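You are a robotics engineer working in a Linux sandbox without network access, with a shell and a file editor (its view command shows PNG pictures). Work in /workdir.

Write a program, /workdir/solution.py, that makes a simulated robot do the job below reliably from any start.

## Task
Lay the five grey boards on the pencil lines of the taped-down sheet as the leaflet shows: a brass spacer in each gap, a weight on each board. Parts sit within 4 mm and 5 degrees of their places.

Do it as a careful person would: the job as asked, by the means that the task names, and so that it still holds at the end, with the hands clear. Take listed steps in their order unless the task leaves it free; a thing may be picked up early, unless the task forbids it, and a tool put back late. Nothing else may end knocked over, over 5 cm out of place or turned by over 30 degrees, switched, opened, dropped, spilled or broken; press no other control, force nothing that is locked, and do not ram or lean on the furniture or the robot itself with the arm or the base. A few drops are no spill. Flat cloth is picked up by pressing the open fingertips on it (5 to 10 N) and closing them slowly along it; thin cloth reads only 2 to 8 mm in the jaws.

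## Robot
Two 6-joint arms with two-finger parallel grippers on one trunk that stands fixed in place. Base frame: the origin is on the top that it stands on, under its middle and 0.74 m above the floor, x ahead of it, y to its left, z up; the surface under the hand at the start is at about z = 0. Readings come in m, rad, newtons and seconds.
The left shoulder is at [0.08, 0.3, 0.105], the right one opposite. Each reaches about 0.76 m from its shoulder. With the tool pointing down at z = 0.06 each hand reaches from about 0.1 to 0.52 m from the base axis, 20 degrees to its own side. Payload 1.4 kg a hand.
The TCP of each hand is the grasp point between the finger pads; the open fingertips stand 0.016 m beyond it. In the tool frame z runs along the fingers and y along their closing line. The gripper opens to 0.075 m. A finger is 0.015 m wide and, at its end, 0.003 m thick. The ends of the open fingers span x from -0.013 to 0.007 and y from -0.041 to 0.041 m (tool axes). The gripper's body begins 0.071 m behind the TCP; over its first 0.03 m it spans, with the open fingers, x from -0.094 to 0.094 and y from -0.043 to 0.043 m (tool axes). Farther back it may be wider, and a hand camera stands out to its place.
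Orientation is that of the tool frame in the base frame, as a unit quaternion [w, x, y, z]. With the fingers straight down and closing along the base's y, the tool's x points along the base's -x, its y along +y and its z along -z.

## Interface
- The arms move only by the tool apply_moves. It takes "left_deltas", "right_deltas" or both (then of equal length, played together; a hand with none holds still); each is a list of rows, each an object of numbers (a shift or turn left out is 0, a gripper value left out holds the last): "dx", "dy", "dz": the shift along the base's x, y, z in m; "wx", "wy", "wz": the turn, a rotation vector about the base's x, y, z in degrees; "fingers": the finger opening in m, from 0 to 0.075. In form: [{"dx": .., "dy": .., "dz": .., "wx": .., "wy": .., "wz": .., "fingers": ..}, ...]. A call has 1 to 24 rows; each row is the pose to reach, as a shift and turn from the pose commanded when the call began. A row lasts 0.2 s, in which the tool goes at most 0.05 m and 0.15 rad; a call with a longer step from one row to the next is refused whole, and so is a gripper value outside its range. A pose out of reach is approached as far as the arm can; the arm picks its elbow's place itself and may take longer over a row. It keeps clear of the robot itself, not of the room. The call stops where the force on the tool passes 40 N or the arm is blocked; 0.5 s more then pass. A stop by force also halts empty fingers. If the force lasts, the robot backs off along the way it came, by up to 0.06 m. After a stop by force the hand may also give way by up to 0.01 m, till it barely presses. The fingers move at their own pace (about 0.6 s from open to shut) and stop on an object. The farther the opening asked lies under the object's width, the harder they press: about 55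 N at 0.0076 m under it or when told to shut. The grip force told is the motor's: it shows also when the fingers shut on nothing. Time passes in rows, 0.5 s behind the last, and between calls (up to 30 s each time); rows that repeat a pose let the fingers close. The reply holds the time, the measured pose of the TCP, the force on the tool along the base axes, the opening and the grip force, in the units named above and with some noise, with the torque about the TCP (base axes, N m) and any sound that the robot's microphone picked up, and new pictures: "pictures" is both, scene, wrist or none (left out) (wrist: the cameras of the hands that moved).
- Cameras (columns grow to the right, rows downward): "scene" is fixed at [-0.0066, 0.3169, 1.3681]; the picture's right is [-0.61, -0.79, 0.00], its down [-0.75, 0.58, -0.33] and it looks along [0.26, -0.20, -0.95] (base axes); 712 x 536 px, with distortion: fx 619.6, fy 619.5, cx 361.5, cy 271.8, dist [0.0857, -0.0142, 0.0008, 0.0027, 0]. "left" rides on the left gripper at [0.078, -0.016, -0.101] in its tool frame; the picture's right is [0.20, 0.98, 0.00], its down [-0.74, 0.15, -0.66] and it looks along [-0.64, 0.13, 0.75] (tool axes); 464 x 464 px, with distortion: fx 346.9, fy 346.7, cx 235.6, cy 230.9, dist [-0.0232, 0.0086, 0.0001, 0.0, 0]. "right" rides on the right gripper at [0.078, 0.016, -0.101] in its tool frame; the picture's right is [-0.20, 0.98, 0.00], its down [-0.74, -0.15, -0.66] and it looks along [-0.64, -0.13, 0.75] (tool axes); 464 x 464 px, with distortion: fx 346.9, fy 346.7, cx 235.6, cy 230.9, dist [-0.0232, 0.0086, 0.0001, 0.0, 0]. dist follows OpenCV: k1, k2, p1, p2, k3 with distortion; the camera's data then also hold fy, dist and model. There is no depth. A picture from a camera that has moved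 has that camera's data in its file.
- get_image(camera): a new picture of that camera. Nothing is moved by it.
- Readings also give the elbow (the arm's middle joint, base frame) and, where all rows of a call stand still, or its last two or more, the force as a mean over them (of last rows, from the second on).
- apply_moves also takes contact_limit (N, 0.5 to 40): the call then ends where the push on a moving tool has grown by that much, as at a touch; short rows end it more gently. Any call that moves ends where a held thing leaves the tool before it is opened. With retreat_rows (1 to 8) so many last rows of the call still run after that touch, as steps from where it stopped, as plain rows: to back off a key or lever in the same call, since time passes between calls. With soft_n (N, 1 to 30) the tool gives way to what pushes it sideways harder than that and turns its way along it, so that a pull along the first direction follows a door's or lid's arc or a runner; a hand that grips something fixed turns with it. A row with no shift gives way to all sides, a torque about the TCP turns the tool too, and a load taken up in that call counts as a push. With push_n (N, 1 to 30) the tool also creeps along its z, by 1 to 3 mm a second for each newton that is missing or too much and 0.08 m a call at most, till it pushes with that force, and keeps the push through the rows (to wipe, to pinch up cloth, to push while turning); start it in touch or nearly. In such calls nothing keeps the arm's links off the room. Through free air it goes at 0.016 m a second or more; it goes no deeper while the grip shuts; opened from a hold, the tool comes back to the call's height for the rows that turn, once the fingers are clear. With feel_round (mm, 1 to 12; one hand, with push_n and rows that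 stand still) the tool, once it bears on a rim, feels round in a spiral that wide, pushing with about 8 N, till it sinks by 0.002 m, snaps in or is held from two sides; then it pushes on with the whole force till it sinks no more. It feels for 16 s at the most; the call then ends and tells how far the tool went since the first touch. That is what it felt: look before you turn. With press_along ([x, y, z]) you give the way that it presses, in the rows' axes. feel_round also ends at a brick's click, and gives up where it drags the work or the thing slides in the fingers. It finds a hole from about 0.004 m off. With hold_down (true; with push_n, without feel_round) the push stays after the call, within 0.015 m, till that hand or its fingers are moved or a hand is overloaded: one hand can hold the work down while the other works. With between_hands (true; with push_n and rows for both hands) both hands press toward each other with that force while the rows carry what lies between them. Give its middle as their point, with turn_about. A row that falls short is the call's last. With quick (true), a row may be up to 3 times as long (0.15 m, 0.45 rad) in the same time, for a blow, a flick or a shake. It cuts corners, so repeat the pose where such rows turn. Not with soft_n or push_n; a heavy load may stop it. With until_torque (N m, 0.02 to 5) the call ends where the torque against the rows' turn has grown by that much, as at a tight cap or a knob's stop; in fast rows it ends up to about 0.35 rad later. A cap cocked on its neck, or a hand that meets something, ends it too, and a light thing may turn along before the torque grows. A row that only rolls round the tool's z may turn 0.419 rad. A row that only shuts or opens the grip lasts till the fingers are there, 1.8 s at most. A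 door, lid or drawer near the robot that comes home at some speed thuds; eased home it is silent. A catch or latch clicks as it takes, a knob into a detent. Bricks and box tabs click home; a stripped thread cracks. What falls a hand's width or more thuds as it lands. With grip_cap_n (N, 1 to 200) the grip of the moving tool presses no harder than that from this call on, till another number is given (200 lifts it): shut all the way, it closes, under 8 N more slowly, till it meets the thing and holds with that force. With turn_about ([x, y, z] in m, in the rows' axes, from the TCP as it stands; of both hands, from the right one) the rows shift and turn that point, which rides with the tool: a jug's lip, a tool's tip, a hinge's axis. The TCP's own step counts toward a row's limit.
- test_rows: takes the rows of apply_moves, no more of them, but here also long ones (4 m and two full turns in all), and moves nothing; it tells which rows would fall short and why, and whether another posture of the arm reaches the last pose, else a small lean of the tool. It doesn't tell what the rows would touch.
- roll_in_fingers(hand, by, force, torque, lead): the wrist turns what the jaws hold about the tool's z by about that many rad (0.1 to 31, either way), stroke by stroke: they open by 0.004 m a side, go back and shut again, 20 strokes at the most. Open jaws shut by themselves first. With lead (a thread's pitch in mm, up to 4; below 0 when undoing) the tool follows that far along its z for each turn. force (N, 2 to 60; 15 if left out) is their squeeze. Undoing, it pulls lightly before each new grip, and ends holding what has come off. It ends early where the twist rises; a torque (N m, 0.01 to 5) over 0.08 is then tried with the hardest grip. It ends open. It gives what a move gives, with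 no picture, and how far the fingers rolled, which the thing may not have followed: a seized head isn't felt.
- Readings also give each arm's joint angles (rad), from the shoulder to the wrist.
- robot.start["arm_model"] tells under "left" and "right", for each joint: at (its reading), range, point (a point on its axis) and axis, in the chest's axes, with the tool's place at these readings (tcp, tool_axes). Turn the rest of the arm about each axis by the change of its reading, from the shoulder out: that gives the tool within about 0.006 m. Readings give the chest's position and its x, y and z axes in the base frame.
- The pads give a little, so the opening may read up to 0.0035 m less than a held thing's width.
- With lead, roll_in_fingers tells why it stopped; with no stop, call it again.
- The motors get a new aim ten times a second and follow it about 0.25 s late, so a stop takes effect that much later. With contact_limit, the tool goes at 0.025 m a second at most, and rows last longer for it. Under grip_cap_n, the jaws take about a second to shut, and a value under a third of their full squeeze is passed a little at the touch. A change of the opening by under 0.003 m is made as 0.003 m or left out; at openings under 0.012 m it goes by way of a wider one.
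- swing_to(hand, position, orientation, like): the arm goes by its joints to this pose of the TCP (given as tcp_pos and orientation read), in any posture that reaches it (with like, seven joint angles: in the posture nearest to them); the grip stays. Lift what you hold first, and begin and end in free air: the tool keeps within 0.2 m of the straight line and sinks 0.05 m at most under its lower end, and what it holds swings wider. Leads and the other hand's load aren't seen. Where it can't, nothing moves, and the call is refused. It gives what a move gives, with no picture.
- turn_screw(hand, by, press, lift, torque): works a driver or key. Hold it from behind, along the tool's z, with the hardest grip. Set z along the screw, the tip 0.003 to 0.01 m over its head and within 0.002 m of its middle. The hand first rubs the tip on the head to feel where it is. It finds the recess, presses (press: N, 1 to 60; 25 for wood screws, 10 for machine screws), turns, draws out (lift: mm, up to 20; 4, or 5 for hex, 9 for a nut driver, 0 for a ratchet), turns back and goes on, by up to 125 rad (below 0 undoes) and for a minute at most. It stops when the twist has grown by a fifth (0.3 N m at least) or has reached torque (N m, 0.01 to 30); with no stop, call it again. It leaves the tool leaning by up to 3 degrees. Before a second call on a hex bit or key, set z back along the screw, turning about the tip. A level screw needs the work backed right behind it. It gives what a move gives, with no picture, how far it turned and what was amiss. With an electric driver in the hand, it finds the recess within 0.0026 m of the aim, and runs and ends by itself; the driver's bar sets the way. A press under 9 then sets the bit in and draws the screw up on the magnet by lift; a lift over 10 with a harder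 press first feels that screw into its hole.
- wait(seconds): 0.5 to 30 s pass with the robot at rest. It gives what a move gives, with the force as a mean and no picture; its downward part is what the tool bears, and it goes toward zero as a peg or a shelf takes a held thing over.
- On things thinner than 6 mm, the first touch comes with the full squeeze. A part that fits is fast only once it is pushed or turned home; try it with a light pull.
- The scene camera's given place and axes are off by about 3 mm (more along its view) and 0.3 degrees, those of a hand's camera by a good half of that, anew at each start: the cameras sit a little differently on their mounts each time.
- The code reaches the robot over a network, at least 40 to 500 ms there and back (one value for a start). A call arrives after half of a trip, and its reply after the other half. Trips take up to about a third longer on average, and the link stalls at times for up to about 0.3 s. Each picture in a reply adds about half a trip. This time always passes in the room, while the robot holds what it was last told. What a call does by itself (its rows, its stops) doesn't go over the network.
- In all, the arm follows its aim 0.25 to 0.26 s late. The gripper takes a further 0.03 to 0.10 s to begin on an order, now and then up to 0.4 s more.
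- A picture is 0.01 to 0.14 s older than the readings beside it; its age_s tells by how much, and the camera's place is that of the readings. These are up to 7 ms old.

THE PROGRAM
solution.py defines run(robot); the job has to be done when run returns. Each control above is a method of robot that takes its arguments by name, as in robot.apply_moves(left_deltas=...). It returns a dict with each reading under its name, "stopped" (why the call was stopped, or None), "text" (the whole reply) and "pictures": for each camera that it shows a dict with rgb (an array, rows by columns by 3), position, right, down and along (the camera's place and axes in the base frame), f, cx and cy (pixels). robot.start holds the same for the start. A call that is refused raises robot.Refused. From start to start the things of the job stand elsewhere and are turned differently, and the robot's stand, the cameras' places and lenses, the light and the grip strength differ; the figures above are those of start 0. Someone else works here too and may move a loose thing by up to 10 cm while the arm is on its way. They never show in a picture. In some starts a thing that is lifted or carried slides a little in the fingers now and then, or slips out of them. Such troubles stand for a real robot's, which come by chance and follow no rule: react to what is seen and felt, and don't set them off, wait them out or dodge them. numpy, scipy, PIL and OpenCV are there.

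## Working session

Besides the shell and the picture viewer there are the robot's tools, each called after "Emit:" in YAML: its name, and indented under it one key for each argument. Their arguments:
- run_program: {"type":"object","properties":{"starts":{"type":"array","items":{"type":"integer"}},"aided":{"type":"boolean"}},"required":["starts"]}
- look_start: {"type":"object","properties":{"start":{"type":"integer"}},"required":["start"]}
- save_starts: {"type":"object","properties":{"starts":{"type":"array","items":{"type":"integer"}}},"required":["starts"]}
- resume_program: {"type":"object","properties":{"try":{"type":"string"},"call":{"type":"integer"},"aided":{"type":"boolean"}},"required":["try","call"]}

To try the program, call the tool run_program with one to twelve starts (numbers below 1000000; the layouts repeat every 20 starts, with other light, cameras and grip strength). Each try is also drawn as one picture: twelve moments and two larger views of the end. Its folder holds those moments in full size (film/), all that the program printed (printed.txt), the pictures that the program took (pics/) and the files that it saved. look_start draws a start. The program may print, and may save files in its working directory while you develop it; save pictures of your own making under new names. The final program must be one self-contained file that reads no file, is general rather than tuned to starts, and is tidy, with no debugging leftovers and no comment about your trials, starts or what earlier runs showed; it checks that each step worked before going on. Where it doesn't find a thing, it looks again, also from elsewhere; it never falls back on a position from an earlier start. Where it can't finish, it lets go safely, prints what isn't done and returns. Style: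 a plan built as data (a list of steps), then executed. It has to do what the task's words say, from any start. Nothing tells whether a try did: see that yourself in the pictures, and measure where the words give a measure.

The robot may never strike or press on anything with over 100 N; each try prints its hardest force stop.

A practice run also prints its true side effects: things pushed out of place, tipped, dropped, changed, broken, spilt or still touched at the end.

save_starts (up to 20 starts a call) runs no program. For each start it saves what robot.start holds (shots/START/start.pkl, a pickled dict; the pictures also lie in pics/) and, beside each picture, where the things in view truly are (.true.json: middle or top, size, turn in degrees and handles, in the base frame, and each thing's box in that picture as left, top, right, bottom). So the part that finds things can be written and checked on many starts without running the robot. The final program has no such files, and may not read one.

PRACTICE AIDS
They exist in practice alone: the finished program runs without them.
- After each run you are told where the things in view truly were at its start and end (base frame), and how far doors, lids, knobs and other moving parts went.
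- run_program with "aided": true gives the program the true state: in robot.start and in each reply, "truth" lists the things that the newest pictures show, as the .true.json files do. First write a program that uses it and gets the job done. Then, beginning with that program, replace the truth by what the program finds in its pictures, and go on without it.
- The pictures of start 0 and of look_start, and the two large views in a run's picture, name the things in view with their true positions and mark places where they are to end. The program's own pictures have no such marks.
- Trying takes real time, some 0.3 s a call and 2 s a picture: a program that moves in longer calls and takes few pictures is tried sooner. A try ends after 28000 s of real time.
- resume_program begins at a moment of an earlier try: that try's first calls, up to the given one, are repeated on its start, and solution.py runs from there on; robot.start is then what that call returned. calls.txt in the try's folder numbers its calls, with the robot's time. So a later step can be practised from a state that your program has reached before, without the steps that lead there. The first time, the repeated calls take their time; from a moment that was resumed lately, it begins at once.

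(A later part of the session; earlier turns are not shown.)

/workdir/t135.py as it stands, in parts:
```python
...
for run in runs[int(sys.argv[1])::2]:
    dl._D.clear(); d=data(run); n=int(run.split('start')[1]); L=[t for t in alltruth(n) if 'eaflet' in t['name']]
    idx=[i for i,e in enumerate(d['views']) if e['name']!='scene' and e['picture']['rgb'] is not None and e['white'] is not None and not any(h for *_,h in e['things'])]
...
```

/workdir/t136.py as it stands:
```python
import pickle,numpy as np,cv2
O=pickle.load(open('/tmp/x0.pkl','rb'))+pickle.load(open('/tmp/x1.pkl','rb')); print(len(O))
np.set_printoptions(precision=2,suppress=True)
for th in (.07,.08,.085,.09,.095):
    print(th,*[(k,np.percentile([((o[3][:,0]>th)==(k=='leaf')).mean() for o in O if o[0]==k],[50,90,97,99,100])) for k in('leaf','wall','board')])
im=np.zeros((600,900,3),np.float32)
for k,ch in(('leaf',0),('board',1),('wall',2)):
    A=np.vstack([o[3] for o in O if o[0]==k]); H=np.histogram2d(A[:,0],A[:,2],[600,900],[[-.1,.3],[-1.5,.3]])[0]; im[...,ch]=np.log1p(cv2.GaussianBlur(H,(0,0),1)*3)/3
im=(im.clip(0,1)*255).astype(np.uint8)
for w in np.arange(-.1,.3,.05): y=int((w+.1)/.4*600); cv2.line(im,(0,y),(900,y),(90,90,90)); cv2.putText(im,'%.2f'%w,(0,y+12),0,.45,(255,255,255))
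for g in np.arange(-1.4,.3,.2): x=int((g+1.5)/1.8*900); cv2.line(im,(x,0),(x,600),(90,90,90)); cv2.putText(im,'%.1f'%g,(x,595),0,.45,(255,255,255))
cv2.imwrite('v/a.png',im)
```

```bash
cd /workdir && sed -i "s/L=\[t for t in alltruth(n) if 'eaflet' in t\['name'\]\]/L=[dict(size=[.14,.14],centre=[SHEETS[n%20][0]+.26,SHEETS[n%20][1],0])]/" t135.py; export OMP_NUM_THREADS=1; (python t135.py 0 & python t135.py 1; wait); python t136.py; grep -n "TABLE_NEAR\|^MAT\|PAPER" src/p3_room.py | head
```

```text
522
0.07 ('leaf', array([0.41, 0.96, 1.  , 1.  , 1.  ])) ('wall', array([0., 0., 1., 1., 1.])) ('board', array([0., 0., 0., 0., 0.]))
0.08 ('leaf', array([0.  , 0.29, 0.68, 0.8 , 0.93])) ('wall', array([0., 0., 1., 1., 1.])) ('board', array([0., 0., 0., 0., 0.]))
0.085 ('leaf', array([0.  , 0.07, 0.32, 0.42, 0.67])) ('wall', array([0., 0., 1., 1., 1.])) ('board', array([0., 0., 0., 0., 0.]))
0.09 ('leaf', array([0.  , 0.  , 0.2 , 0.35, 0.62])) ('wall', array([0., 0., 1., 1., 1.])) ('board', array([0., 0., 0., 0., 0.]))
0.095 ('leaf', array([0.  , 0.  , 0.14, 0.27, 0.51])) ('wall', array([0., 0., 1., 1., 1.])) ('board', array([0., 0., 0., 0., 0.]))
86:SHEET_HEIGHT, PAPER, MAT = 0.012, 0.29, 0.32
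87:MAT_BLOCK = Solid((MAT, MAT, 0.1), -0.1)
89:TABLE_NEAR, TABLE_FAR, TABLE_LEFT = -0.44, 0.375, 0.55
```

View /workdir/v/a.png

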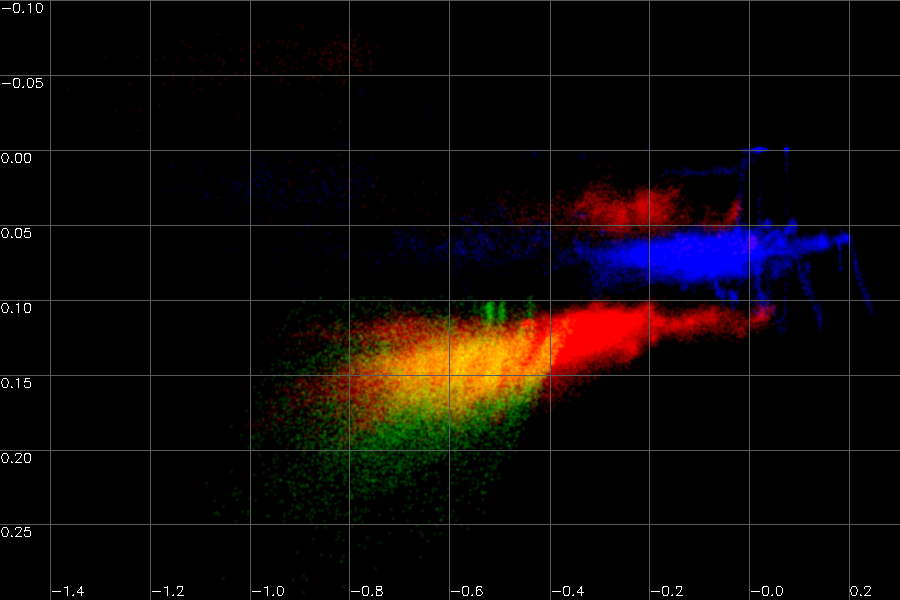

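```bash
cd /workdir && grep -n "hand_view\|View(" src/*.py dl.py dev_*.py t9[67].py t116.py | cut -c1-170; cat src/p8_handle.py
```

```text
src/p4_view.py:119:def hand_view(arm):
src/p4_view.py:125:    return View(picture, tool @ arm.mount(), arm.white, [carried(tool, hull) for hull in hulls])
src/p4_view.py:140:    return View(picture, camera_pose(picture), white, hulls, 5 * MM)
src/p6_look.py:39:        view = hand_view(arm)
src/p6_look.py:83:        views.append(hand_view(arm))
src/p6_look.py:132:    view = hand_view(arm)
src/p9_job.py:183:            view = hand_view(arm) if by_hand else scene
dl.py:16:    p=dict(e['picture'],rgb=cv2.imdecode(e['picture']['rgb'],1)); v=View(p,e['camera'],e['white'] if white is None else white,e['hand']); v.tag=e['tag']; v.name=
dl.py:102:        a.__dict__.update(e); a.sight=View(dict(pic,rgb=np.zeros((464,464,3),np.uint8)),np.eye(4)); a.sight.free=np.unpackbits(free)[:464*464].reshape(464,464)>
dev_e5.py:6:_hv=hand_view
dev_e5.py:8:def hand_view(arm):
dev_e5.py:40:        r=robot.get_image(camera='scene'); p=r['pictures']['scene']; v=View(p,camera_pose(p)); keep('scene',v); data['truth2']=r.get('truth')
dev_log.py:30:_hv=hand_view
dev_log.py:31:def hand_view(arm):
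dev_log.py:90:        a.__dict__.update(e); a.sight=View(dict(p,rgb=np.zeros((464,464,3),np.uint8)),np.eye(4)); a.sight.free=np.unpackbits(free)[:464*464].reshape(464,464
t97.py:9:p=FakeRobot(0).start['pictures']['scene']; print(find_sheet(View(p,camera_pose(p)))[:3,3])
t116.py:7:    dl.hand_view=lambda arm:View(blown(e,a.white,level,cast),e['camera'],w,e['hand'])
# ---------------------------------------------------------------- handling things

SQUEEZE = {LARGE_WEIGHT: 40, SMALL_WEIGHT: 30, SPACER: 30, FLOOR: 20, LONG_WALL: 10, SHORT_WALL: 10}
PRESS = 2 * MM  # the arm gives by about a millimetre for each newton
SHUT = 0.8 * MM  # fingers that read less than this hold nothing
RUN_UP, PAD_GIVE = 0.006, 0.4 * MM
HOLD_SPREAD = np.array([1.5 * DEG, 4 * DEG, 1 * DEG, 1.5 * MM, 0.5 * MM, 1.5 * MM])


def above_ground(room, tool, width, least):
    """The tool pose, raised as far as needed to keep the fingertips so high over the ground."""
    tips = fingertips(tool, width)
    return shift(0, 0, max((room.ground(tips) + least - tips[:, 2]).max(), 0)) @ tool


def standoff(arm, tool):
    """The pose from which the fingers come in: as far back along them as the arm can go."""
    tools = tool @ shift(np.outer(np.linspace(-APPROACH, -0.014, 5), Z))
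    return tools[np.argmax(arm.solve(tools)[1] > 0.01)]


def come_in(room, arm, tool, opening, aim):
    """Bring the open fingers in along a tool pose, and end with an aim at or below it."""
    travel(room, arm, arm.postures(standoff(arm, tool)), opening)
    arm.settle(tool @ shift(0, 0, -0.014), 2.5 * MM)
    arm.ease(line(arm.tool, aim, 0.003), shake=1.3, rest=4)
    if length(difference(tool, arm.tool)[3:]) > 0.007:
        raise Trouble(f"the {arm.name} fingers met something")


def into_gap(room, thing, tool, opening):
    """The tool pose, shifted sideways if a fingertip would else come down on another board."""
    offsets = np.linspace(-0.007, 0.007, 29)
    tools = tool @ shift(np.outer(offsets, Y))
    faces = np.outer([-1, 1], opening / 2 + FINGER[0, 1:3]).ravel()
    tips = carried(tools, grid(FINGER[0, 3:], faces, FINGER[0, :1]))
    away = [board.kind.solids[0].distance(carried(inverse(board.pose), tips) * [1, 1, 0]).min(1)
            for board in room.things if board.flat or board is thing]
    return tools[(np.minimum(np.min(away, axis=0), 0.003) - 0.05 * np.abs(offsets)).argmax()]


def levelled(tool, opening):
    """The tool pose, rolled about its lower fingertip so that the upper one reaches deeper."""
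    tips, roll = fingertips(tool, opening), np.clip(tool[2, 1], -0.12, 0.12)
    return turned(tool, tips[tips[:, 2].argmin()], about(unit(np.cross(Z, tool[:3, 1])), roll))


def squared(held):
    """A pose in the tool frame, after the pads have turned and centred the thing between them."""
    axis = held[:3, np.abs(held[1, :3]).argmax()]
    normal = np.cross(axis, Y) * np.sign(axis[1])
    held = pose(about(unit(normal), np.arcsin(length(normal)))) @ held
    return shift(0, -held[1, 3], 0) @ held


def pick(room, move):
    """Take hold of a thing and lift it; tells False if, seen closely, it needs another grip."""
    arm, thing, grip = move.arm, move.thing, move.grip
    grasp = inverse(thing.pose) @ move.tool
    drift = locate(room, arm, thing, close_ups(room, arm, thing, move.tool))
    tool = thing.pose @ grasp
    if access(room, arm, tool[None], grip.opening, thing)[0] == np.inf:
        return False
    if thing.kind in WALLS:
        tool = levelled(into_gap(room, thing, tool, grip.opening), grip.opening)
    tool, thing.measured = drift @ tool, False
    try:
        come_in(room, arm, above_ground(room, tool, grip.opening, 0), grip.opening,
                above_ground(room, tool, grip.opening, -PRESS))
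        held = inverse(arm.tool) @ drift @ thing.pose
        arm.grip(0, grip_cap_n=SQUEEZE[thing.kind])
        if not max(0.5 * grip.width - 0.004, SHUT) < arm.width < 1.4 * grip.width + 0.004:
            raise Trouble(f"the fingers did not get hold of the {thing.kind.name}")
    except Trouble:
        room.snags = np.vstack([room.snags, tool[:3, 3]])
        raise
    arm.holding, arm.held, thing.fallen = thing, squared(held), False
    arm.ease(line(arm.tool, shift(0, 0, LIFT) @ arm.tool, 0.004), shake=1.0, rest=0)
    return True


def check_hold(room, arm, chance):
    """Measure how the thing sits in the fingers, for it may slide; gives the look's drift."""
    view, drift = sight(room, arm)
    kind, view = arm.holding.kind, unblocked(room, [view], arm.holding)[0]
    views = [view.but(camera=arm.mount(), doubt=0.05 * MM)]
    held, borne = fit(Thing(kind, arm.held), views, HOLD_SPREAD, 0.005, 0 * X)
    for _ in range(20 * (borne < 0.5)):
        slid = nudged(np.eye(4), chance.normal(0, 3 * HOLD_SPREAD) * [0, 1, 0, 1, 0, 1]) @ arm.held
        other, better = fit(Thing(kind, slid), views, HOLD_SPREAD, 0.008, 0 * X)
        if better > max(borne + 0.1, 0.55):
            held, borne = other, better
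    if borne > 0.35:
        arm.held, arm.holding.pose = held, arm.tool @ held
    return drift


def release_pose(room, arm, goal, exact):
    """The best tool pose in which to let go of the held thing."""
    thing = arm.holding
    frames, extra = set_downs(thing.kind, goal, exact)
    tools = frames[:, None] @ thing.kind.symmetries @ inverse(arm.held)
    costs = access(room, arm, tools, release_opening(thing.kind, arm.width), thing) + extra[:, None]
    nearness = 1 / (1 + 20 * length(goal[:3, 3] - thing.middle))
    costs += 2 * nearness * length(difference(tools, arm.tool)[..., :3])
    if costs.min() == np.inf:
        raise Trouble(f"the {thing.kind.name} cannot be set down as it is held")
    return tools[np.unravel_index(costs.argmin(), costs.shape)]


def put(room, arm, goal, exact, chance):
    """Set the held thing down and withdraw."""
    thing, drift = arm.holding, np.eye(4)
    travel(room, arm, raised(arm, arm.postures(release_pose(room, arm, goal, exact)), 0.035))
    if thing.kind is not FLOOR:
        drift = check_hold(room, arm, chance)
    tool = release_pose(room, arm, goal, exact)
    if length(difference(tool, arm.tool)[:3]) > 15 * DEG:
        travel(room, arm, raised(arm, arm.postures(tool), 0.035))
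    arm.settle(shift(0, 0, 0.009) @ drift @ above_ground(room, tool, arm.width, 0))
    if thing.kind is not FLOOR:
        drift = check_hold(room, arm, chance)
        tool = release_pose(room, arm, goal, exact)
    tool = drift @ above_ground(room, shift(0, 0, -1.5 * MM) @ tool, arm.width, 0.5 * MM)
    over = shift(0, 0, arm.tool[2, 3] - tool[2, 3]) @ tool
    arm.ease([over, over, *line(over, tool, 0.0015)], shake=1.3, rest=5)
    let_go(room, arm)
    thing.pose = goal if exact else inverse(drift) @ thing.pose


def let_go(room, arm):
    thing, arm.holding = arm.holding, None
    arm.relax()
    if thing.kind is FLOOR and abs(arm.tool[2, 1]) > 0.5:
        slip_out(room, arm)
    else:
        arm.grip(release_opening(thing.kind, arm.width + 0.001))
        arm.glide(standoff(arm, arm.tool), 0.006)


def slip_out(room, arm):
    """Lower the floor board's near edge on the lower finger, and draw that out from under it."""
    tool = arm.tool
    arm.glide(above_ground(room, tool, WIDEST, 2 * MM), fingers=WIDEST)
    arm.grip(WIDEST)
    tips = fingertips(tool, WIDEST)
    tip, ahead = tips[tips[:, 2].argmin()], unit(tool[:3, 2] * [1, 1, 0])
    pitched = turned(tool, tip, about(np.cross(Z, ahead), np.array([20, 14, 8, 0]) * DEG))
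    pitched = pitched[np.argmax(arm.solve(shift(0, 0, 0.02) @ pitched)[1] > 0.03)]
    pitched = above_ground(room, shift(0, 0, -0.02) @ pitched, WIDEST, 2 * MM)
    arm.glide(pitched)
    arm.glide(shift(-0.03 * ahead) @ pitched, 0.008)
    arm.glide(shift(-0.035 * ahead + 0.025 * Z) @ pitched)


def still_held(arm):
    """Whether the fingers, left to shut until they rest, still stop on something."""
    before = np.inf
    while SHUT < arm.width < before - 0.5 * MM:
        before = arm.width
        arm.grip(0)
    return arm.width > SHUT


def put_down_anywhere(room, arm):
    """Lower the held thing until it touches whatever is under it, and let go."""
    lowest = np.vstack(arm.holding.hulls())[:, 2].min()
    with suppress(Trouble):
        arm.glide(shift(0, 0, room.ground(arm.tool[:3, 3]) - lowest) @ arm.tool, contact_limit=15)
    let_go(room, arm)


def nearest_like(thing, goal):
    """Of the poses that look the same as the thing's, the one nearest to a goal."""
    frames = thing.pose @ thing.kind.symmetries
    return frames[length(difference(frames, goal)[:, :3]).argmin()]


def best_push(room, arms, thing, goal, whim):
    """The arm, grip, edge and end pose of a push that helps a flat board to a goal, or None.

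    A board that has little way to go but is askew is pushed past its goal, to be pushed back.
    """
    off = difference(inverse(goal) @ nearest_like(thing, goal), np.eye(4)) * [0, 0, 1, 1, 1, 0]
    thing.pose, yaw = goal @ nudged(np.eye(4), off), np.clip(-off[2], -0.4, 0.4)
    edges, pushes = np.array([X, Y, -X, -Y]), []
    beyond = edges @ about(Z, -off[2]) @ off[3:]
    ways = np.maximum(beyond, (0.2 * abs(yaw) + beyond) / 2)
    for outward, way in zip(edges, ways):
        if way < min(0.5 * ways.max() + 0.4 * MM, ways.max()):
            continue
        end = thing.pose @ pose(about(Z, yaw), -way * outward)
        grips = pushing_grips(thing.kind, outward)
        ends = np.array([thing.pose @ shift(RUN_UP * outward), end])
        tools = ends[:, None] @ [grip.tool for grip in grips]
        tips = fingertips(shift(0, 0, 1.5 * MM) @ tools[0], grips[0].opening)
        blocked = room.clearance(tips, thing).min(-1) < 0.5 * MM
        for arm in arms:
            costs = access(room, arm, tools, grips[0].opening, thing).sum(0) + whim(arm, grips)
            costs += np.where(blocked, np.inf, [grip.cost for grip in grips])
            costs -= 40 * np.sqrt(way / MM)
            pushes.append((costs.min(), arm, grips[costs.argmin()], outward, end))
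    cost, *how = min(pushes, key=lambda entry: entry[0])
    return how if cost < np.inf else None


def push(room, arm, thing, grip, outward, end):
    """Push a flat board by one edge with both fingertips."""
    drift = locate(room, arm, thing, close_ups(room, arm, thing, thing.pose @ grip.tool))
    start, thing.measured = drift @ thing.pose @ shift(RUN_UP * outward) @ grip.tool, False
    come_in(room, arm, start, grip.opening, shift(0, 0, -PRESS) @ start)
    ahead = -end[:3, :3] @ outward
    target = drift @ shift(PAD_GIVE * ahead) @ end @ grip.tool
    last, aim = shift(0, 0, -PRESS) @ start, shift(-MM * ahead - PRESS * Z) @ target
    for _ in range(6):
        arm.ease(line(last, aim, 0.002), shake=1.0, rest=4)
        rest = difference(target, arm.tool) * [0, 0, 1, 1, 1, 0]
        if rest[3:] @ ahead < 0.4 * MM:
            break
        last, aim = aim, nudged(aim, 0.8 * rest)
    arm.glide(shift(-0.004 * ahead + 0.003 * Z) @ arm.tool, 0.003)
    arm.glide(standoff(arm, arm.tool), 0.006)
    thing.pose = end
```

```bash
cd /workdir && cat src/p2_arm.py src/p7_plan.py
```

```text
# ---------------------------------------------------------------- the arms

JOINT_LOW = np.array([-2.583, -1.536, 0.3, -1.536, 0.035, -2.059])
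JOINT_HIGH = np.array([3.019, 2.059, 3.054, 1.536, 3.107, 2.059])
SHOULDER = np.array([0.02, 0, 0.105])
UPPER_ARM, FOREARM, WRIST_LINK = 0.264, np.array([0.245, 0, 0.06]), 0.074
WRIST_TO_TCP = np.array([0.044, 0, 0.1663])
LINK_MASSES = (1.4, 1.0, 0.45, 0.4, 0.7)
WIDEST = 0.075
HOME = np.array([0, 25, 75, 80, 90, 0]) * DEG  # here the readings tell the true place of the tool

# Ways in which the true arm differs from its readings: usual value and spread.
ARM_ERRORS = {
    "offset": (np.zeros(6), np.array([1, 0.5, 0.5, 2.5, 2, 3.5]) * DEG),
    "flex": (np.array([0, 0.045, 0.11, 0.2, 0.13, 0]) * DEG,
             np.array([0.001, 0.03, 0.04, 0.1, 0.1, 0.1]) * DEG),
    "play": (np.array([0, 0.18, 0, 0.03, 0.1, 0.04]) * DEG,
             np.array([0.001, 0.1, 0.05, 0.06, 0.06, 0.05]) * DEG),
    "lag": (np.array([-0.07, 0, -0.01, -0.02, 0, -0.035]) * DEG, np.full(6, 0.03 * DEG)),
    "stand": (np.array([-0.1 * DEG, -0.7 * DEG, 0, 0, 0, 0]),
              np.array([0.3 * DEG, 0.45 * DEG, 0.01 * DEG, 7 * MM, 7 * MM, 3 * MM])),
    "mount": (np.zeros(6), np.array([0.18 * DEG] * 3 + [1.5 * MM, 1.5 * MM, 2.2 * MM])),
}
USUAL_ERRORS, ERROR_SPREAD = (np.array(column) for column in zip(*ARM_ERRORS.values()))
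SIGHTING_NOISE = np.array([0.12 * DEG] * 3 + [0.45 * MM] * 3)
# How far (rad) a joint's aim leads before the joint breaks loose, and its N m per rad.
STICTION = np.array([3, 7, 6, 4.5, 5, 7]) * 1e-3
STIFFNESS = np.array([80, 80, 80, 10, 10, 10])


def forward(side, joints):
    """Tool pose, joint places and joint axes of an arm, reckoned from its foot."""
    swing = about(Z, -side * joints[..., 0])
    pitches = np.cumsum(joints[..., 1:4] - [0, np.pi / 2, np.pi / 2], axis=-1)
    upper, fore, link = (swing @ about(Y, pitches[..., i]) for i in range(3))
    shoulder = swing @ SHOULDER
    elbow = shoulder + UPPER_ARM * upper[..., 2]
    knuckle = elbow + fore @ FOREARM
    wrist = knuckle - WRIST_LINK * link[..., 2]
    hand = (link @ about(X, side * (joints[..., 4] - np.pi / 2))
            @ about(Z, side * joints[..., 5]) @ DOWN)
    places = np.stack([shoulder, shoulder, elbow, knuckle, wrist, wrist], axis=-2)
    axes = np.stack([-side * swing[..., 2], swing[..., 1], swing[..., 1], swing[..., 1],
                     side * link[..., 0], -side * hand[..., 2]], axis=-2)
    return pose(hand, wrist + hand @ WRIST_TO_TCP), places, axes


def backward(side, tool):
    """Joint angles for tool poses, and how much stretch of the arm they leave."""
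    wrist = tool[..., :3, 3] - tool[..., :3, :3] @ WRIST_TO_TCP - SHOULDER[2] * Z
    bearing = np.arctan2(wrist[..., 1], wrist[..., 0])
    hand = about(Z, -bearing) @ tool[..., :3, :3] @ DOWN
    pitch = np.arctan2(hand[..., 0, 2], hand[..., 2, 2])
    out = length(wrist[..., :2]) - SHOULDER[0] + WRIST_LINK * np.sin(pitch)
    up = wrist[..., 2] + WRIST_LINK * np.cos(pitch)
    span, a, b = np.hypot(out, up), UPPER_ARM, length(FOREARM)
    shoulder = np.arctan2(out, up) - np.arccos(
        np.clip((a * a + span * span - b * b) / (2 * a * span), -1, 1))
    elbow = np.arctan2(FOREARM[2], FOREARM[0]) + np.arccos(
        np.clip((span * span - a * a - b * b) / (2 * a * b), -1, 1))
    joints = np.stack([-side * bearing, shoulder, elbow, pitch + np.pi - shoulder - elbow,
                       np.pi / 2 - side * np.arcsin(np.clip(hand[..., 1, 2], -1, 1)),
                       side * np.arctan2(hand[..., 1, 0], hand[..., 1, 1])], axis=-1)
    return joints, a + b - span


def bent(side, joints, bend):
    """The joints after a change, of 0.15 rad at most, that moves the tool as `bend` would."""
    target, change = bend @ forward(side, joints)[0], 0
    for _ in range(3):
        tool, places, axes = forward(side, joints + change)
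        slopes = np.concatenate([axes, np.cross(axes, tool[..., None, :3, 3] - places)], axis=-1)
        normal = slopes @ np.swapaxes(slopes, -1, -2) + 1e-4 * np.eye(6)
        change += np.linalg.solve(normal, slopes @ difference(target, tool)[..., None])[..., 0]
        change *= 0.15 / np.maximum(np.abs(change).max(-1, keepdims=True), 0.15)
    return joints + change


def gravity_torques(side, joints, load):
    tool, places, axes = forward(side, joints)
    middles = [(places[..., i, :] + places[..., i + 1, :]) / 2 for i in (1, 2, 3)]
    middles += [places[..., 4, :], places[..., 5, :] + tool[..., :3, :3] @ [0.012, 0, 0.07],
                tool[..., :3, 3]]
    torques = np.zeros(joints.shape)
    for last, (mass, middle) in enumerate(zip(LINK_MASSES + (load,), middles), start=2):
        moment = np.cross(middle[..., None, :] - places, -9.81 * mass * Z)
        torques[..., :last] += (moment * axes).sum(-1)[..., :last]
    return torques


def camera_pose(picture):
    axes = np.array([picture["right"], picture["down"], picture["along"]]).T
    return pose(Rotation.from_matrix(axes).as_matrix(), picture["position"])


class Arm:
    """One arm. It takes and gives true poses, and makes up for the friction in its joints."""

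    def __init__(self, robot, name):
        self.robot, self.name = robot, name
        self.side = 1 if name == "left" else -1
        self.foot = shift(0.06, 0.3 * self.side, 0)
        self.errors, self.sightings = USUAL_ERRORS.copy(), []
        self.doubt = np.diag(ERROR_SPREAD.ravel() ** 2)
        self.trim = np.zeros(6)
        self.holding = self.held = None  # a thing, and its pose in the tool frame
        self.white = self.sight = None  # the paper's colour in its pictures, and their free field
        self.read(robot.start)
        self.nominal_mount = (inverse(self.foot @ forward(self.side, self.joints)[0])
                              @ camera_pose(robot.start["pictures"][name]))

    def read(self, reply, aim=None):
        w, x, y, z = reply[self.name + "_orientation"]
        tool = pose(Rotation.from_quat([x, y, z, w]).as_matrix(), reply[self.name + "_tcp_pos"])
        self.aim, self.width = aim, reply[self.name + "_width"]
        self.note(tool)

    def note(self, reading):
        """Take in the tool's pose as the motors tell it."""
        self.joints = backward(self.side, inverse(self.foot) @ reading)[0]
        self.aim = self.joints if self.aim is None else self.aim
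        self.tool = self.tool_at(self.joints, self.aim - self.joints)
        if self.holding:
            self.holding.pose = self.tool @ self.held

    @property
    def load(self):
        return self.holding.kind.mass if self.holding else 0.0

    # From readings to true poses and back.

    def true_joints(self, joints, push, errors):
        """Where the joints truly stand at some readings; `push` is how far their aims lead."""
        offset, flex, play, lag, stand = errors[:5]

        def slackened(joints, load):
            torques = gravity_torques(self.side, joints, load)
            return joints + offset + flex * torques + play * np.tanh(torques / 0.05)

        lean = pose(turn(stand[:3]))
        back = forward(self.side, HOME)[0] - lean @ forward(self.side, slackened(HOME, 0))[0]
        return bent(self.side, slackened(joints, self.load) + lag * np.tanh(push / 1e-3),
                    shift(back[:3, 3]) @ lean)

    def stand(self, errors):
        return shift(errors[4, 3:]) @ self.foot

    def tool_at(self, joints, push=0.0, errors=None):
        errors = self.errors if errors is None else errors
        return self.stand(errors) @ forward(self.side, self.true_joints(joints, push, errors))[0]

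    def mount(self, errors=None):
        """The camera's pose in the tool frame."""
        return nudged(self.nominal_mount, (self.errors if errors is None else errors)[5])

    def solve(self, tool):
        """Joint readings for true tool poses, and how far (rad) each keeps from a limit."""
        def leeway(joints):
            return np.minimum(joints - JOINT_LOW, JOINT_HIGH - joints).min(-1)

        true, stretch = backward(self.side, inverse(self.stand(self.errors)) @ tool)
        joints = true - self.errors[0]
        near = (stretch > 0) & (leeway(joints) > -0.2)
        for _ in range(4 * near.any()):
            joints[near] += true[near] - self.true_joints(joints[near], 0.0, self.errors)
        return joints, np.minimum(leeway(joints), 8 * stretch)

    def camera_at(self, joints, push, errors):
        return self.tool_at(joints, push, errors) @ self.mount(errors)

    def calibrate(self, camera):
        """Take in that the camera is now seen to have this true pose."""
        self.sightings.append((self.joints, self.aim - self.joints, camera))
        joints, pushes, cameras = (np.array(column) for column in zip(*self.sightings))
        ahead = shift(0, 0, 0.15)

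        def misfit(scaled):
            errors = USUAL_ERRORS + scaled.reshape(-1, 6) * ERROR_SPREAD
            reckoned = self.camera_at(joints, pushes, errors)
            return (difference(reckoned @ ahead, cameras @ ahead) / SIGHTING_NOISE).ravel()

        scaled = ((self.errors - USUAL_ERRORS) / ERROR_SPREAD).ravel()
        ones = np.eye(scaled.size)
        for _ in range(3):
            now = misfit(scaled)
            slopes = np.array([misfit(scaled + 1e-3 * one) - now for one in ones]).T / 1e-3
            weights = 1 / (1 + (now / 3) ** 2) if len(joints) > 5 else np.ones(now.size)
            certainty = slopes.T * weights @ slopes + ones
            scaled = scaled - np.linalg.solve(certainty, slopes.T * weights @ now + scaled)
        self.errors = USUAL_ERRORS + scaled.reshape(-1, 6) * ERROR_SPREAD
        self.doubt = np.linalg.inv(certainty) * np.outer(ERROR_SPREAD, ERROR_SPREAD)
        self.tool = self.tool_at(self.joints, self.aim - self.joints)

    # Moving.

    def send(self, aims, fingers=None, step=0.04, **options):
        """Command the joints through these aims, in rows that are short enough."""
        rows, last = [], self.aim
        for aim in aims:
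            for count in itertools.count(1):
                part = np.linspace(last, aim, count + 1)
                tools = forward(self.side, part)[0]
                steps = difference(tools[1:], tools[:-1])
                if length(steps[:, 3:]).max() < step and length(steps[:, :3]).max() < 0.14:
                    break
            rows += list(part[1:])
            last = aim
        for first in range(0, len(rows), 24):
            part = np.array(rows[first:first + 24])
            steps = difference(forward(self.side, part)[0], forward(self.side, self.aim)[0])
            names = ("wx", "wy", "wz", "dx", "dy", "dz")
            deltas = [dict(zip(names, (row / ([DEG] * 3 + [1] * 3)).tolist())) for row in steps]
            if fingers is not None:
                deltas = [dict(row, fingers=float(fingers)) for row in deltas]
            try:
                reply = self.robot.apply_moves(**{self.name + "_deltas": deltas}, **options)
            except self.robot.Refused as refusal:
                raise Trouble(f"a move of the {self.name} arm was refused ({refusal})") from None
            stopped = reply["stopped"] or ("out of reach" in reply["text"] and "out of reach")
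            self.read(reply, None if stopped else part[-1])
            if stopped:
                raise Trouble(f"the {self.name} arm stopped short ({stopped})")

    def sag(self, joints):
        """How far the joints' aims have to lead to bear the load."""
        empty, laden = (gravity_torques(self.side, joints, load) for load in (0, self.load))
        return (empty - laden) / STIFFNESS + self.trim

    def follow(self, path, **options):
        """Pass through joint readings; each joint's aim leads by its friction."""
        path = np.array(path)
        leads = STICTION / 2 * np.tanh(np.diff(path, axis=0, prepend=[self.joints]) / 2e-3)
        self.send(path + leads + self.sag(path), **options)

    def postures(self, tools):
        joints, room = self.solve(np.asarray(tools))
        if room.min() < 0.005:
            raise Trouble(f"the {self.name} arm cannot reach there")
        return joints

    def glide(self, tool, step=0.012, **options):
        """Move the tool in a straight line."""
        self.follow(self.postures(line(self.tool, tool, step)), **options)

    def ease(self, tools, shake=1.8, rest=8, **options):
        """Move through poses while a fading shake keeps the joints from sticking."""
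        path = self.postures([*tools, *[tools[-1]] * rest])
        rows = np.arange(len(path))
        sizes = np.interp(rows - len(path), [-rest - 2, -2, -1], [shake, 0.5, 0])
        shakes = np.outer(sizes * (-1) ** rows, STICTION * [1, 1, 1, -1, 1, 1])
        self.send(path + shakes + self.sag(path), **options)

    def settle(self, tool, within=1.5 * MM, **options):
        """Come to rest at a pose in free air, and learn what the aims need for that."""
        for _ in range(4):
            self.ease(line(self.tool, tool, 0.008), **options)
            miss = length(difference(tool, self.tool)[3:])
            if miss < 0.012:
                lack = self.postures(tool) - self.joints
                self.trim = np.clip(self.trim + 0.6 * lack, -0.03, 0.03)
            if miss < within:
                break
        if miss > within + 4 * MM:
            self.trim = np.zeros(6)
            raise Trouble(f"the {self.name} hand is held up by something")

    def grip(self, fingers, **options):
        self.send([self.aim] * 2, fingers=fingers, **options)

    def relax(self):
        """Stop pressing on whatever the tool touches."""
        self.send([self.joints + self.trim])

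    def find_aim(self):
        """After a mishap the aim is in doubt: it is where the arm comes to rest in free air."""
        self.trim = np.zeros(6)
        self.ease([self.tool_at(self.aim)])
        self.aim = self.joints


# ---------------------------------------------------------------- choosing how to move a thing

APPROACH, LIFT, RELAY_COST = 0.028, 0.022, 12
TIP_HALF_WIDTH = 7.2 * MM


@dataclass(eq=False)
class Grip:
    """A tool pose in a thing's frame, the width between the pads and the opening to come with."""
    tool: np.ndarray
    width: float
    opening: float
    cost: float


def from_above(point, lowest, yaw, pitch):
    """A tool pose aimed at a point, with the fingertips reaching down to a given height."""
    rotation = about(Z, yaw * DEG) @ about(Y, -pitch * DEG) @ DOWN
    tips = grid(FINGER[0, 3:], [0], FINGER[0, :1]) @ rotation[2]
    ahead = rotation[:, 2]
    return pose(rotation, point + ahead * (lowest - point[2] - tips.min()) / ahead[2])


def side_grips(kind, point, width, lowest, yaw=90, cost=6):
    """Grips for a thing that lies on its side; at a yaw of 0 they close along its height."""
    rest = kind.rests[-1]
    return [Grip(inverse(rest) @ from_above(carried(rest, point), lowest, way, pitch), width,
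                 min(width + 0.022, WIDEST), cost + (pitch / 25) ** 2)
            for way in (yaw, yaw + 180) for pitch in range(-45, 46, 15)]


def weight_grips(kind):
    by_knob = [Grip(from_above(0.04 * Z, 0.03, 0, pitch), 0.018, 0.04, (pitch / 25) ** 2)
               for pitch in (-45, -30, -15, 0, 10, 20, 30, 38, 45, 50, 55, 60)]
    diameter = kind.solids[0].size[0]
    return (by_knob + side_grips(kind, 0.016 * Z, diameter, 0.006)
            + side_grips(kind, 0.022 * Z, 0.0435, diameter / 2 - 0.008, 0, 25))


def spacer_grips():
    ways = [(0, 0.012, 0.04, 0), (0, 0.012, 0.028, 3), (90, 0.026, 0.048, 6)]
    lowest = {pitch: np.interp(pitch, [35, 52], [0.008, 0.013])
              for pitch in (-40, -28, -18, -9, 0, 9, 18, 28, 36, 43, 48, 52)}
    square = [Grip(from_above(0.018 * Z, low, yaw, pitch), width, opening, cost + (pitch / 25) ** 2)
              for yaw, width, opening, cost in ways for pitch, low in lowest.items()]
    askew = [Grip(from_above(0.018 * Z, lowest[pitch], yaw, pitch), 0.02, 0.048,
                  20 + 20 * abs(np.sin(2 * yaw * DEG)))
             for yaw in (-75, -60, -45, -30, -15, 15, 30, 45, 60, 75) for pitch in (43, 48, 52)]
    by_handle = side_grips(SPACER, 0.0175 * Z, 0.026, 0.002)
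    by_plate = [grip for end in (-X, X)
                for grip in side_grips(SPACER, 0.028 * end + 0.003 * Z, 0.004, 0.007, 0, 25)]
    return square + askew + by_handle + by_plate


def edge_grips(kind):
    """Grips across a wall; those that are off its middle or rolled are for cramped places."""
    end = kind.solids[0].size[0] / 2 - 0.012
    ways = [(0, 0), (-0.005, 0), (0.005, 0), (0, -14), (0, 14)]
    return [Grip(turned(from_above(along * X + aside * Y, -0.005, 0, pitch),
                        np.sign(roll) * WALL_HEIGHT / 2 * Y, about(X, roll * DEG)),
                 WALL_HEIGHT, 0.066,
                 (pitch / 15) ** 2 + min((along / 0.015) ** 2, 7) + 12 * bool(aside or roll))
            for along in (-end, -0.03, -0.015, 0, 0.015, 0.03, end) for aside, roll in ways
            for pitch in range(-30, 41, 20 if aside or roll else 10)]


def face_grips():
    ways = grid(np.linspace(-0.048, 0.048, 5), range(-50, 51, 10), (-7, -4, 0, 4, 7))
    return [Grip(pose(about(Z, lean * DEG) @ about(X, (90 + askew) * DEG),
                      [along, FLOOR_SIZE[1] / 2 - 0.003, 0]),
                 BOARD, 0.04, (lean / 25) ** 2 + (along / 0.02) ** 2 + askew ** 2 / 4)
            for along, lean, askew in ways]


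def pushing_grips(kind, outward):
    """Both fingertips on the ground, touching the edge of a flat board that faces some way.

    They stand nearly upright, for slanting fingers would ride up on the board.
    """
    half, span = np.abs([outward, np.cross(outward, Z)]) @ kind.solids[0].size * [0.5, 1]
    opening, grips = min(span - 0.014, WIDEST), []
    for flip, pitch in ((0, 0), (0, 7), (0, 14), (0, 20), (180, 0), (180, 4)):
        tool = from_above(0 * X, -BOARD / 2, np.arctan2(outward[1], outward[0]) / DEG + flip, pitch)
        tip = carried(tool, FINGER[0, 0] * Z)
        grips.append(Grip(shift((half + TIP_HALF_WIDTH - tip @ outward) * outward) @ tool,
                          opening, opening, (pitch / 12) ** 2 + flip / 60))
    return grips


def fitting(kind, grips):
    """The grips in which the open hand is clear of the thing itself."""
    def away(grip):
        points = carried(grip.tool, hand_balls(1, grip.opening, np.arange(16, -66, -1))[:, :3])
        return min(solid.distance(points).min() for solid in kind.solids)

    return [grip for grip in grips if away(grip) > 0.002]


GRIPS = {kind: fitting(kind, grips) for kind, grips in [
    (LARGE_WEIGHT, weight_grips(LARGE_WEIGHT)), (SMALL_WEIGHT, weight_grips(SMALL_WEIGHT)),
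    (LONG_WALL, edge_grips(LONG_WALL)), (SHORT_WALL, edge_grips(SHORT_WALL)),
    (SPACER, spacer_grips()), (FLOOR, face_grips())]}


def access(room, arm, tools, openings, thing):
    """What it costs an arm to come in to tool poses and to rise from them."""
    tips = fingertips(tools, 0.05)
    lifts = np.clip((room.ground(tips) + 0.003 - tips[..., 2]).max(-1), 0, 0.006)
    if thing.kind.stuff == "card":
        lifts = np.where(room.ground(tools[..., :3, 3]), 0.008 * (tools[..., 2, 3] < 0.08), lifts)
    tools = shift(np.multiply.outer(lifts, Z)) @ tools
    inner, outer, upper = (arm.solve(frames) for frames in
                           (tools, tools @ shift(0, 0, -0.018), shift(0, 0, LIFT) @ tools))
    slack = np.min([inner[1], outer[1], upper[1]], axis=0)
    costs, openings = np.full(slack.shape, np.inf), np.broadcast_to(openings, slack.shape)
    for opening in np.unique(openings[slack > 0.015]):
        chosen = (slack > 0.015) & (openings == opening)
        risks = [room.risk(arm, joints[chosen], opening, ignore=thing)
                 for joints, _ in (inner, outer)]
        costs[chosen] = np.maximum(*risks) + 0.3 / slack[chosen]
    return np.where(costs < TOUCH, costs, np.inf)


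def grip_costs(room, arm, thing, frames, grips, letting_go=False):
    """For each pose of a thing and each grip, the least cost and the tool pose that has it."""
    frames = np.asarray(frames)[:, None] @ thing.kind.symmetries
    tools = frames[:, :, None] @ [grip.tool for grip in grips]
    if letting_go:
        openings = [release_opening(thing.kind, grip.width) for grip in grips]
        costs = access(room, arm, tools, openings, thing)
    else:
        costs = access(room, arm, tools, [g.opening for g in grips], thing)
        snags = length(tools[..., None, :3, 3] - room.snags) / 0.025
        costs += [g.cost for g in grips] + 25 * np.exp(-snags ** 2).sum(-1)
    best = costs.argmin(1)[:, None]
    return costs.min(1), np.take_along_axis(tools, best[..., None, None], 1)[:, 0]


def release_opening(kind, width):
    return min(width + (0.005 if kind.stuff == "card" else 0.01), WIDEST)


def set_downs(kind, goal, exact=True):
    """Poses in which a thing may be let go so that it comes to lie at a goal, with their costs.

    The floor board is set on one edge, and so may a wall be; a parked spacer may rock upright.
    """
    if kind is FLOOR:
        rims = [goal[:3, :3] @ (way * [*FLOOR_SIZE, 0]) / 2 for way in (X, Y, -X, -Y)]
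        tilts = [(rim, angle) for rim in rims for angle in (24, 30)]
    elif kind in WALLS:
        tilts = [(goal[:3, 1] * np.copysign(WALL_HEIGHT / 2, angle), abs(angle))
                 for angle in (0, -10, 10, -20, 20)]
    elif kind is SPACER and not exact and goal[2, 2] > 0.9:
        tilts = [(goal[:3, 1] * sign * 0.006, angle) for sign, angle in ((1, 0), (1, 25), (-1, 25))]
    else:
        return goal[None], np.zeros(1)
    frames = [turned(goal, goal[:3, 3] + rim, about(unit(np.cross(Z, rim)), angle * DEG))
              for rim, angle in tilts]
    return np.array(frames), np.array([angle for _, angle in tilts]) * (2 if kind in WALLS else 0.25)


def drop_costs(room, arm, thing, goal, grips, exact=True):
    frames, extra = set_downs(thing.kind, goal, exact)
    return (grip_costs(room, arm, thing, frames, grips, True)[0] + extra[:, None]).min(0)


def relay_spots(room, thing, lying):
    """Free places on the corners of the sheet, where a thing can be parked and taken anew."""
    yaws = range(0, 360, 45) if lying else range(0, 180, 30 if thing.kind is SPACER else 180)
    corners = shift(grid([-0.108, 0.108], [-0.105, 0.105], [0]))
    spots = corners[:, None] @ pose(about(Z, np.array(yaws) * DEG))
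    others = [other.middle for other in room.things if other is not thing and not other.laid]
    return [spot @ thing.kind.rests[-lying] for spot in room.sheet @ spots.reshape(-1, 4, 4)
            if all(length(middle - spot[:3, 3]) > 0.075 for middle in others)]


@dataclass
class Move:
    """Which arm takes which thing how, and where it puts it; `final` unless it is only parked."""
    cost: float
    arm: Arm
    thing: Thing
    grip: Grip
    tool: np.ndarray
    goal: np.ndarray
    final: bool

    def __lt__(self, other):
        return self.cost < other.cost


def best_move(room, arms, things, goal, whim):
    """The easiest way to bring one of some like things to a goal, or nearer to it.

    `whim(arm, grips)` gives further costs, so that what went wrong is not tried again and again.
    """
    model, moves = things[0], []
    grips = GRIPS[model.kind]
    picks = {(arm, thing): grip_costs(room, arm, thing, [thing.pose], grips)
             for arm in arms for thing in things}
    to_go = {arm: np.full(len(grips), np.inf) for arm in arms}

    def offer(target, further):
        for arm in arms:
            drops = drop_costs(room, arm, model, target, grips, target is goal) + further
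            to_go[arm] = np.minimum(to_go[arm], drops)
            for thing in things:
                costs, tools = picks[arm, thing]
                total = costs[0] + drops + whim(arm, grips)
                best = total.argmin()
                moves.append(Move(total[best], arm, thing, grips[best], tools[0, best],
                                  target, target is goal))

    offer(goal, 0)
    easiest_pick = min(costs.min() for costs, _ in picks.values())
    ideal = easiest_pick + min(costs.min() for costs in to_go.values())
    for lying, bearable in ((0, ideal + RELAY_COST), (1, 80)):
        if model.kind.stuff != "card" and ideal < np.inf and min(moves).cost > bearable:
            spots = relay_spots(room, model, lying)
            onward = RELAY_COST + np.min([grip_costs(room, arm, model, spots, grips)[0] + to_go[arm]
                                          for arm in arms], axis=(0, 2))
            for index in np.argsort(onward):
                if easiest_pick + onward[index] + 1 < min(moves).cost:
                    offer(spots[index], onward[index])
    if min(moves).cost == np.inf:
        raise Trouble(f"no way was found to move a {model.kind.name}")
    return min(moves)
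```

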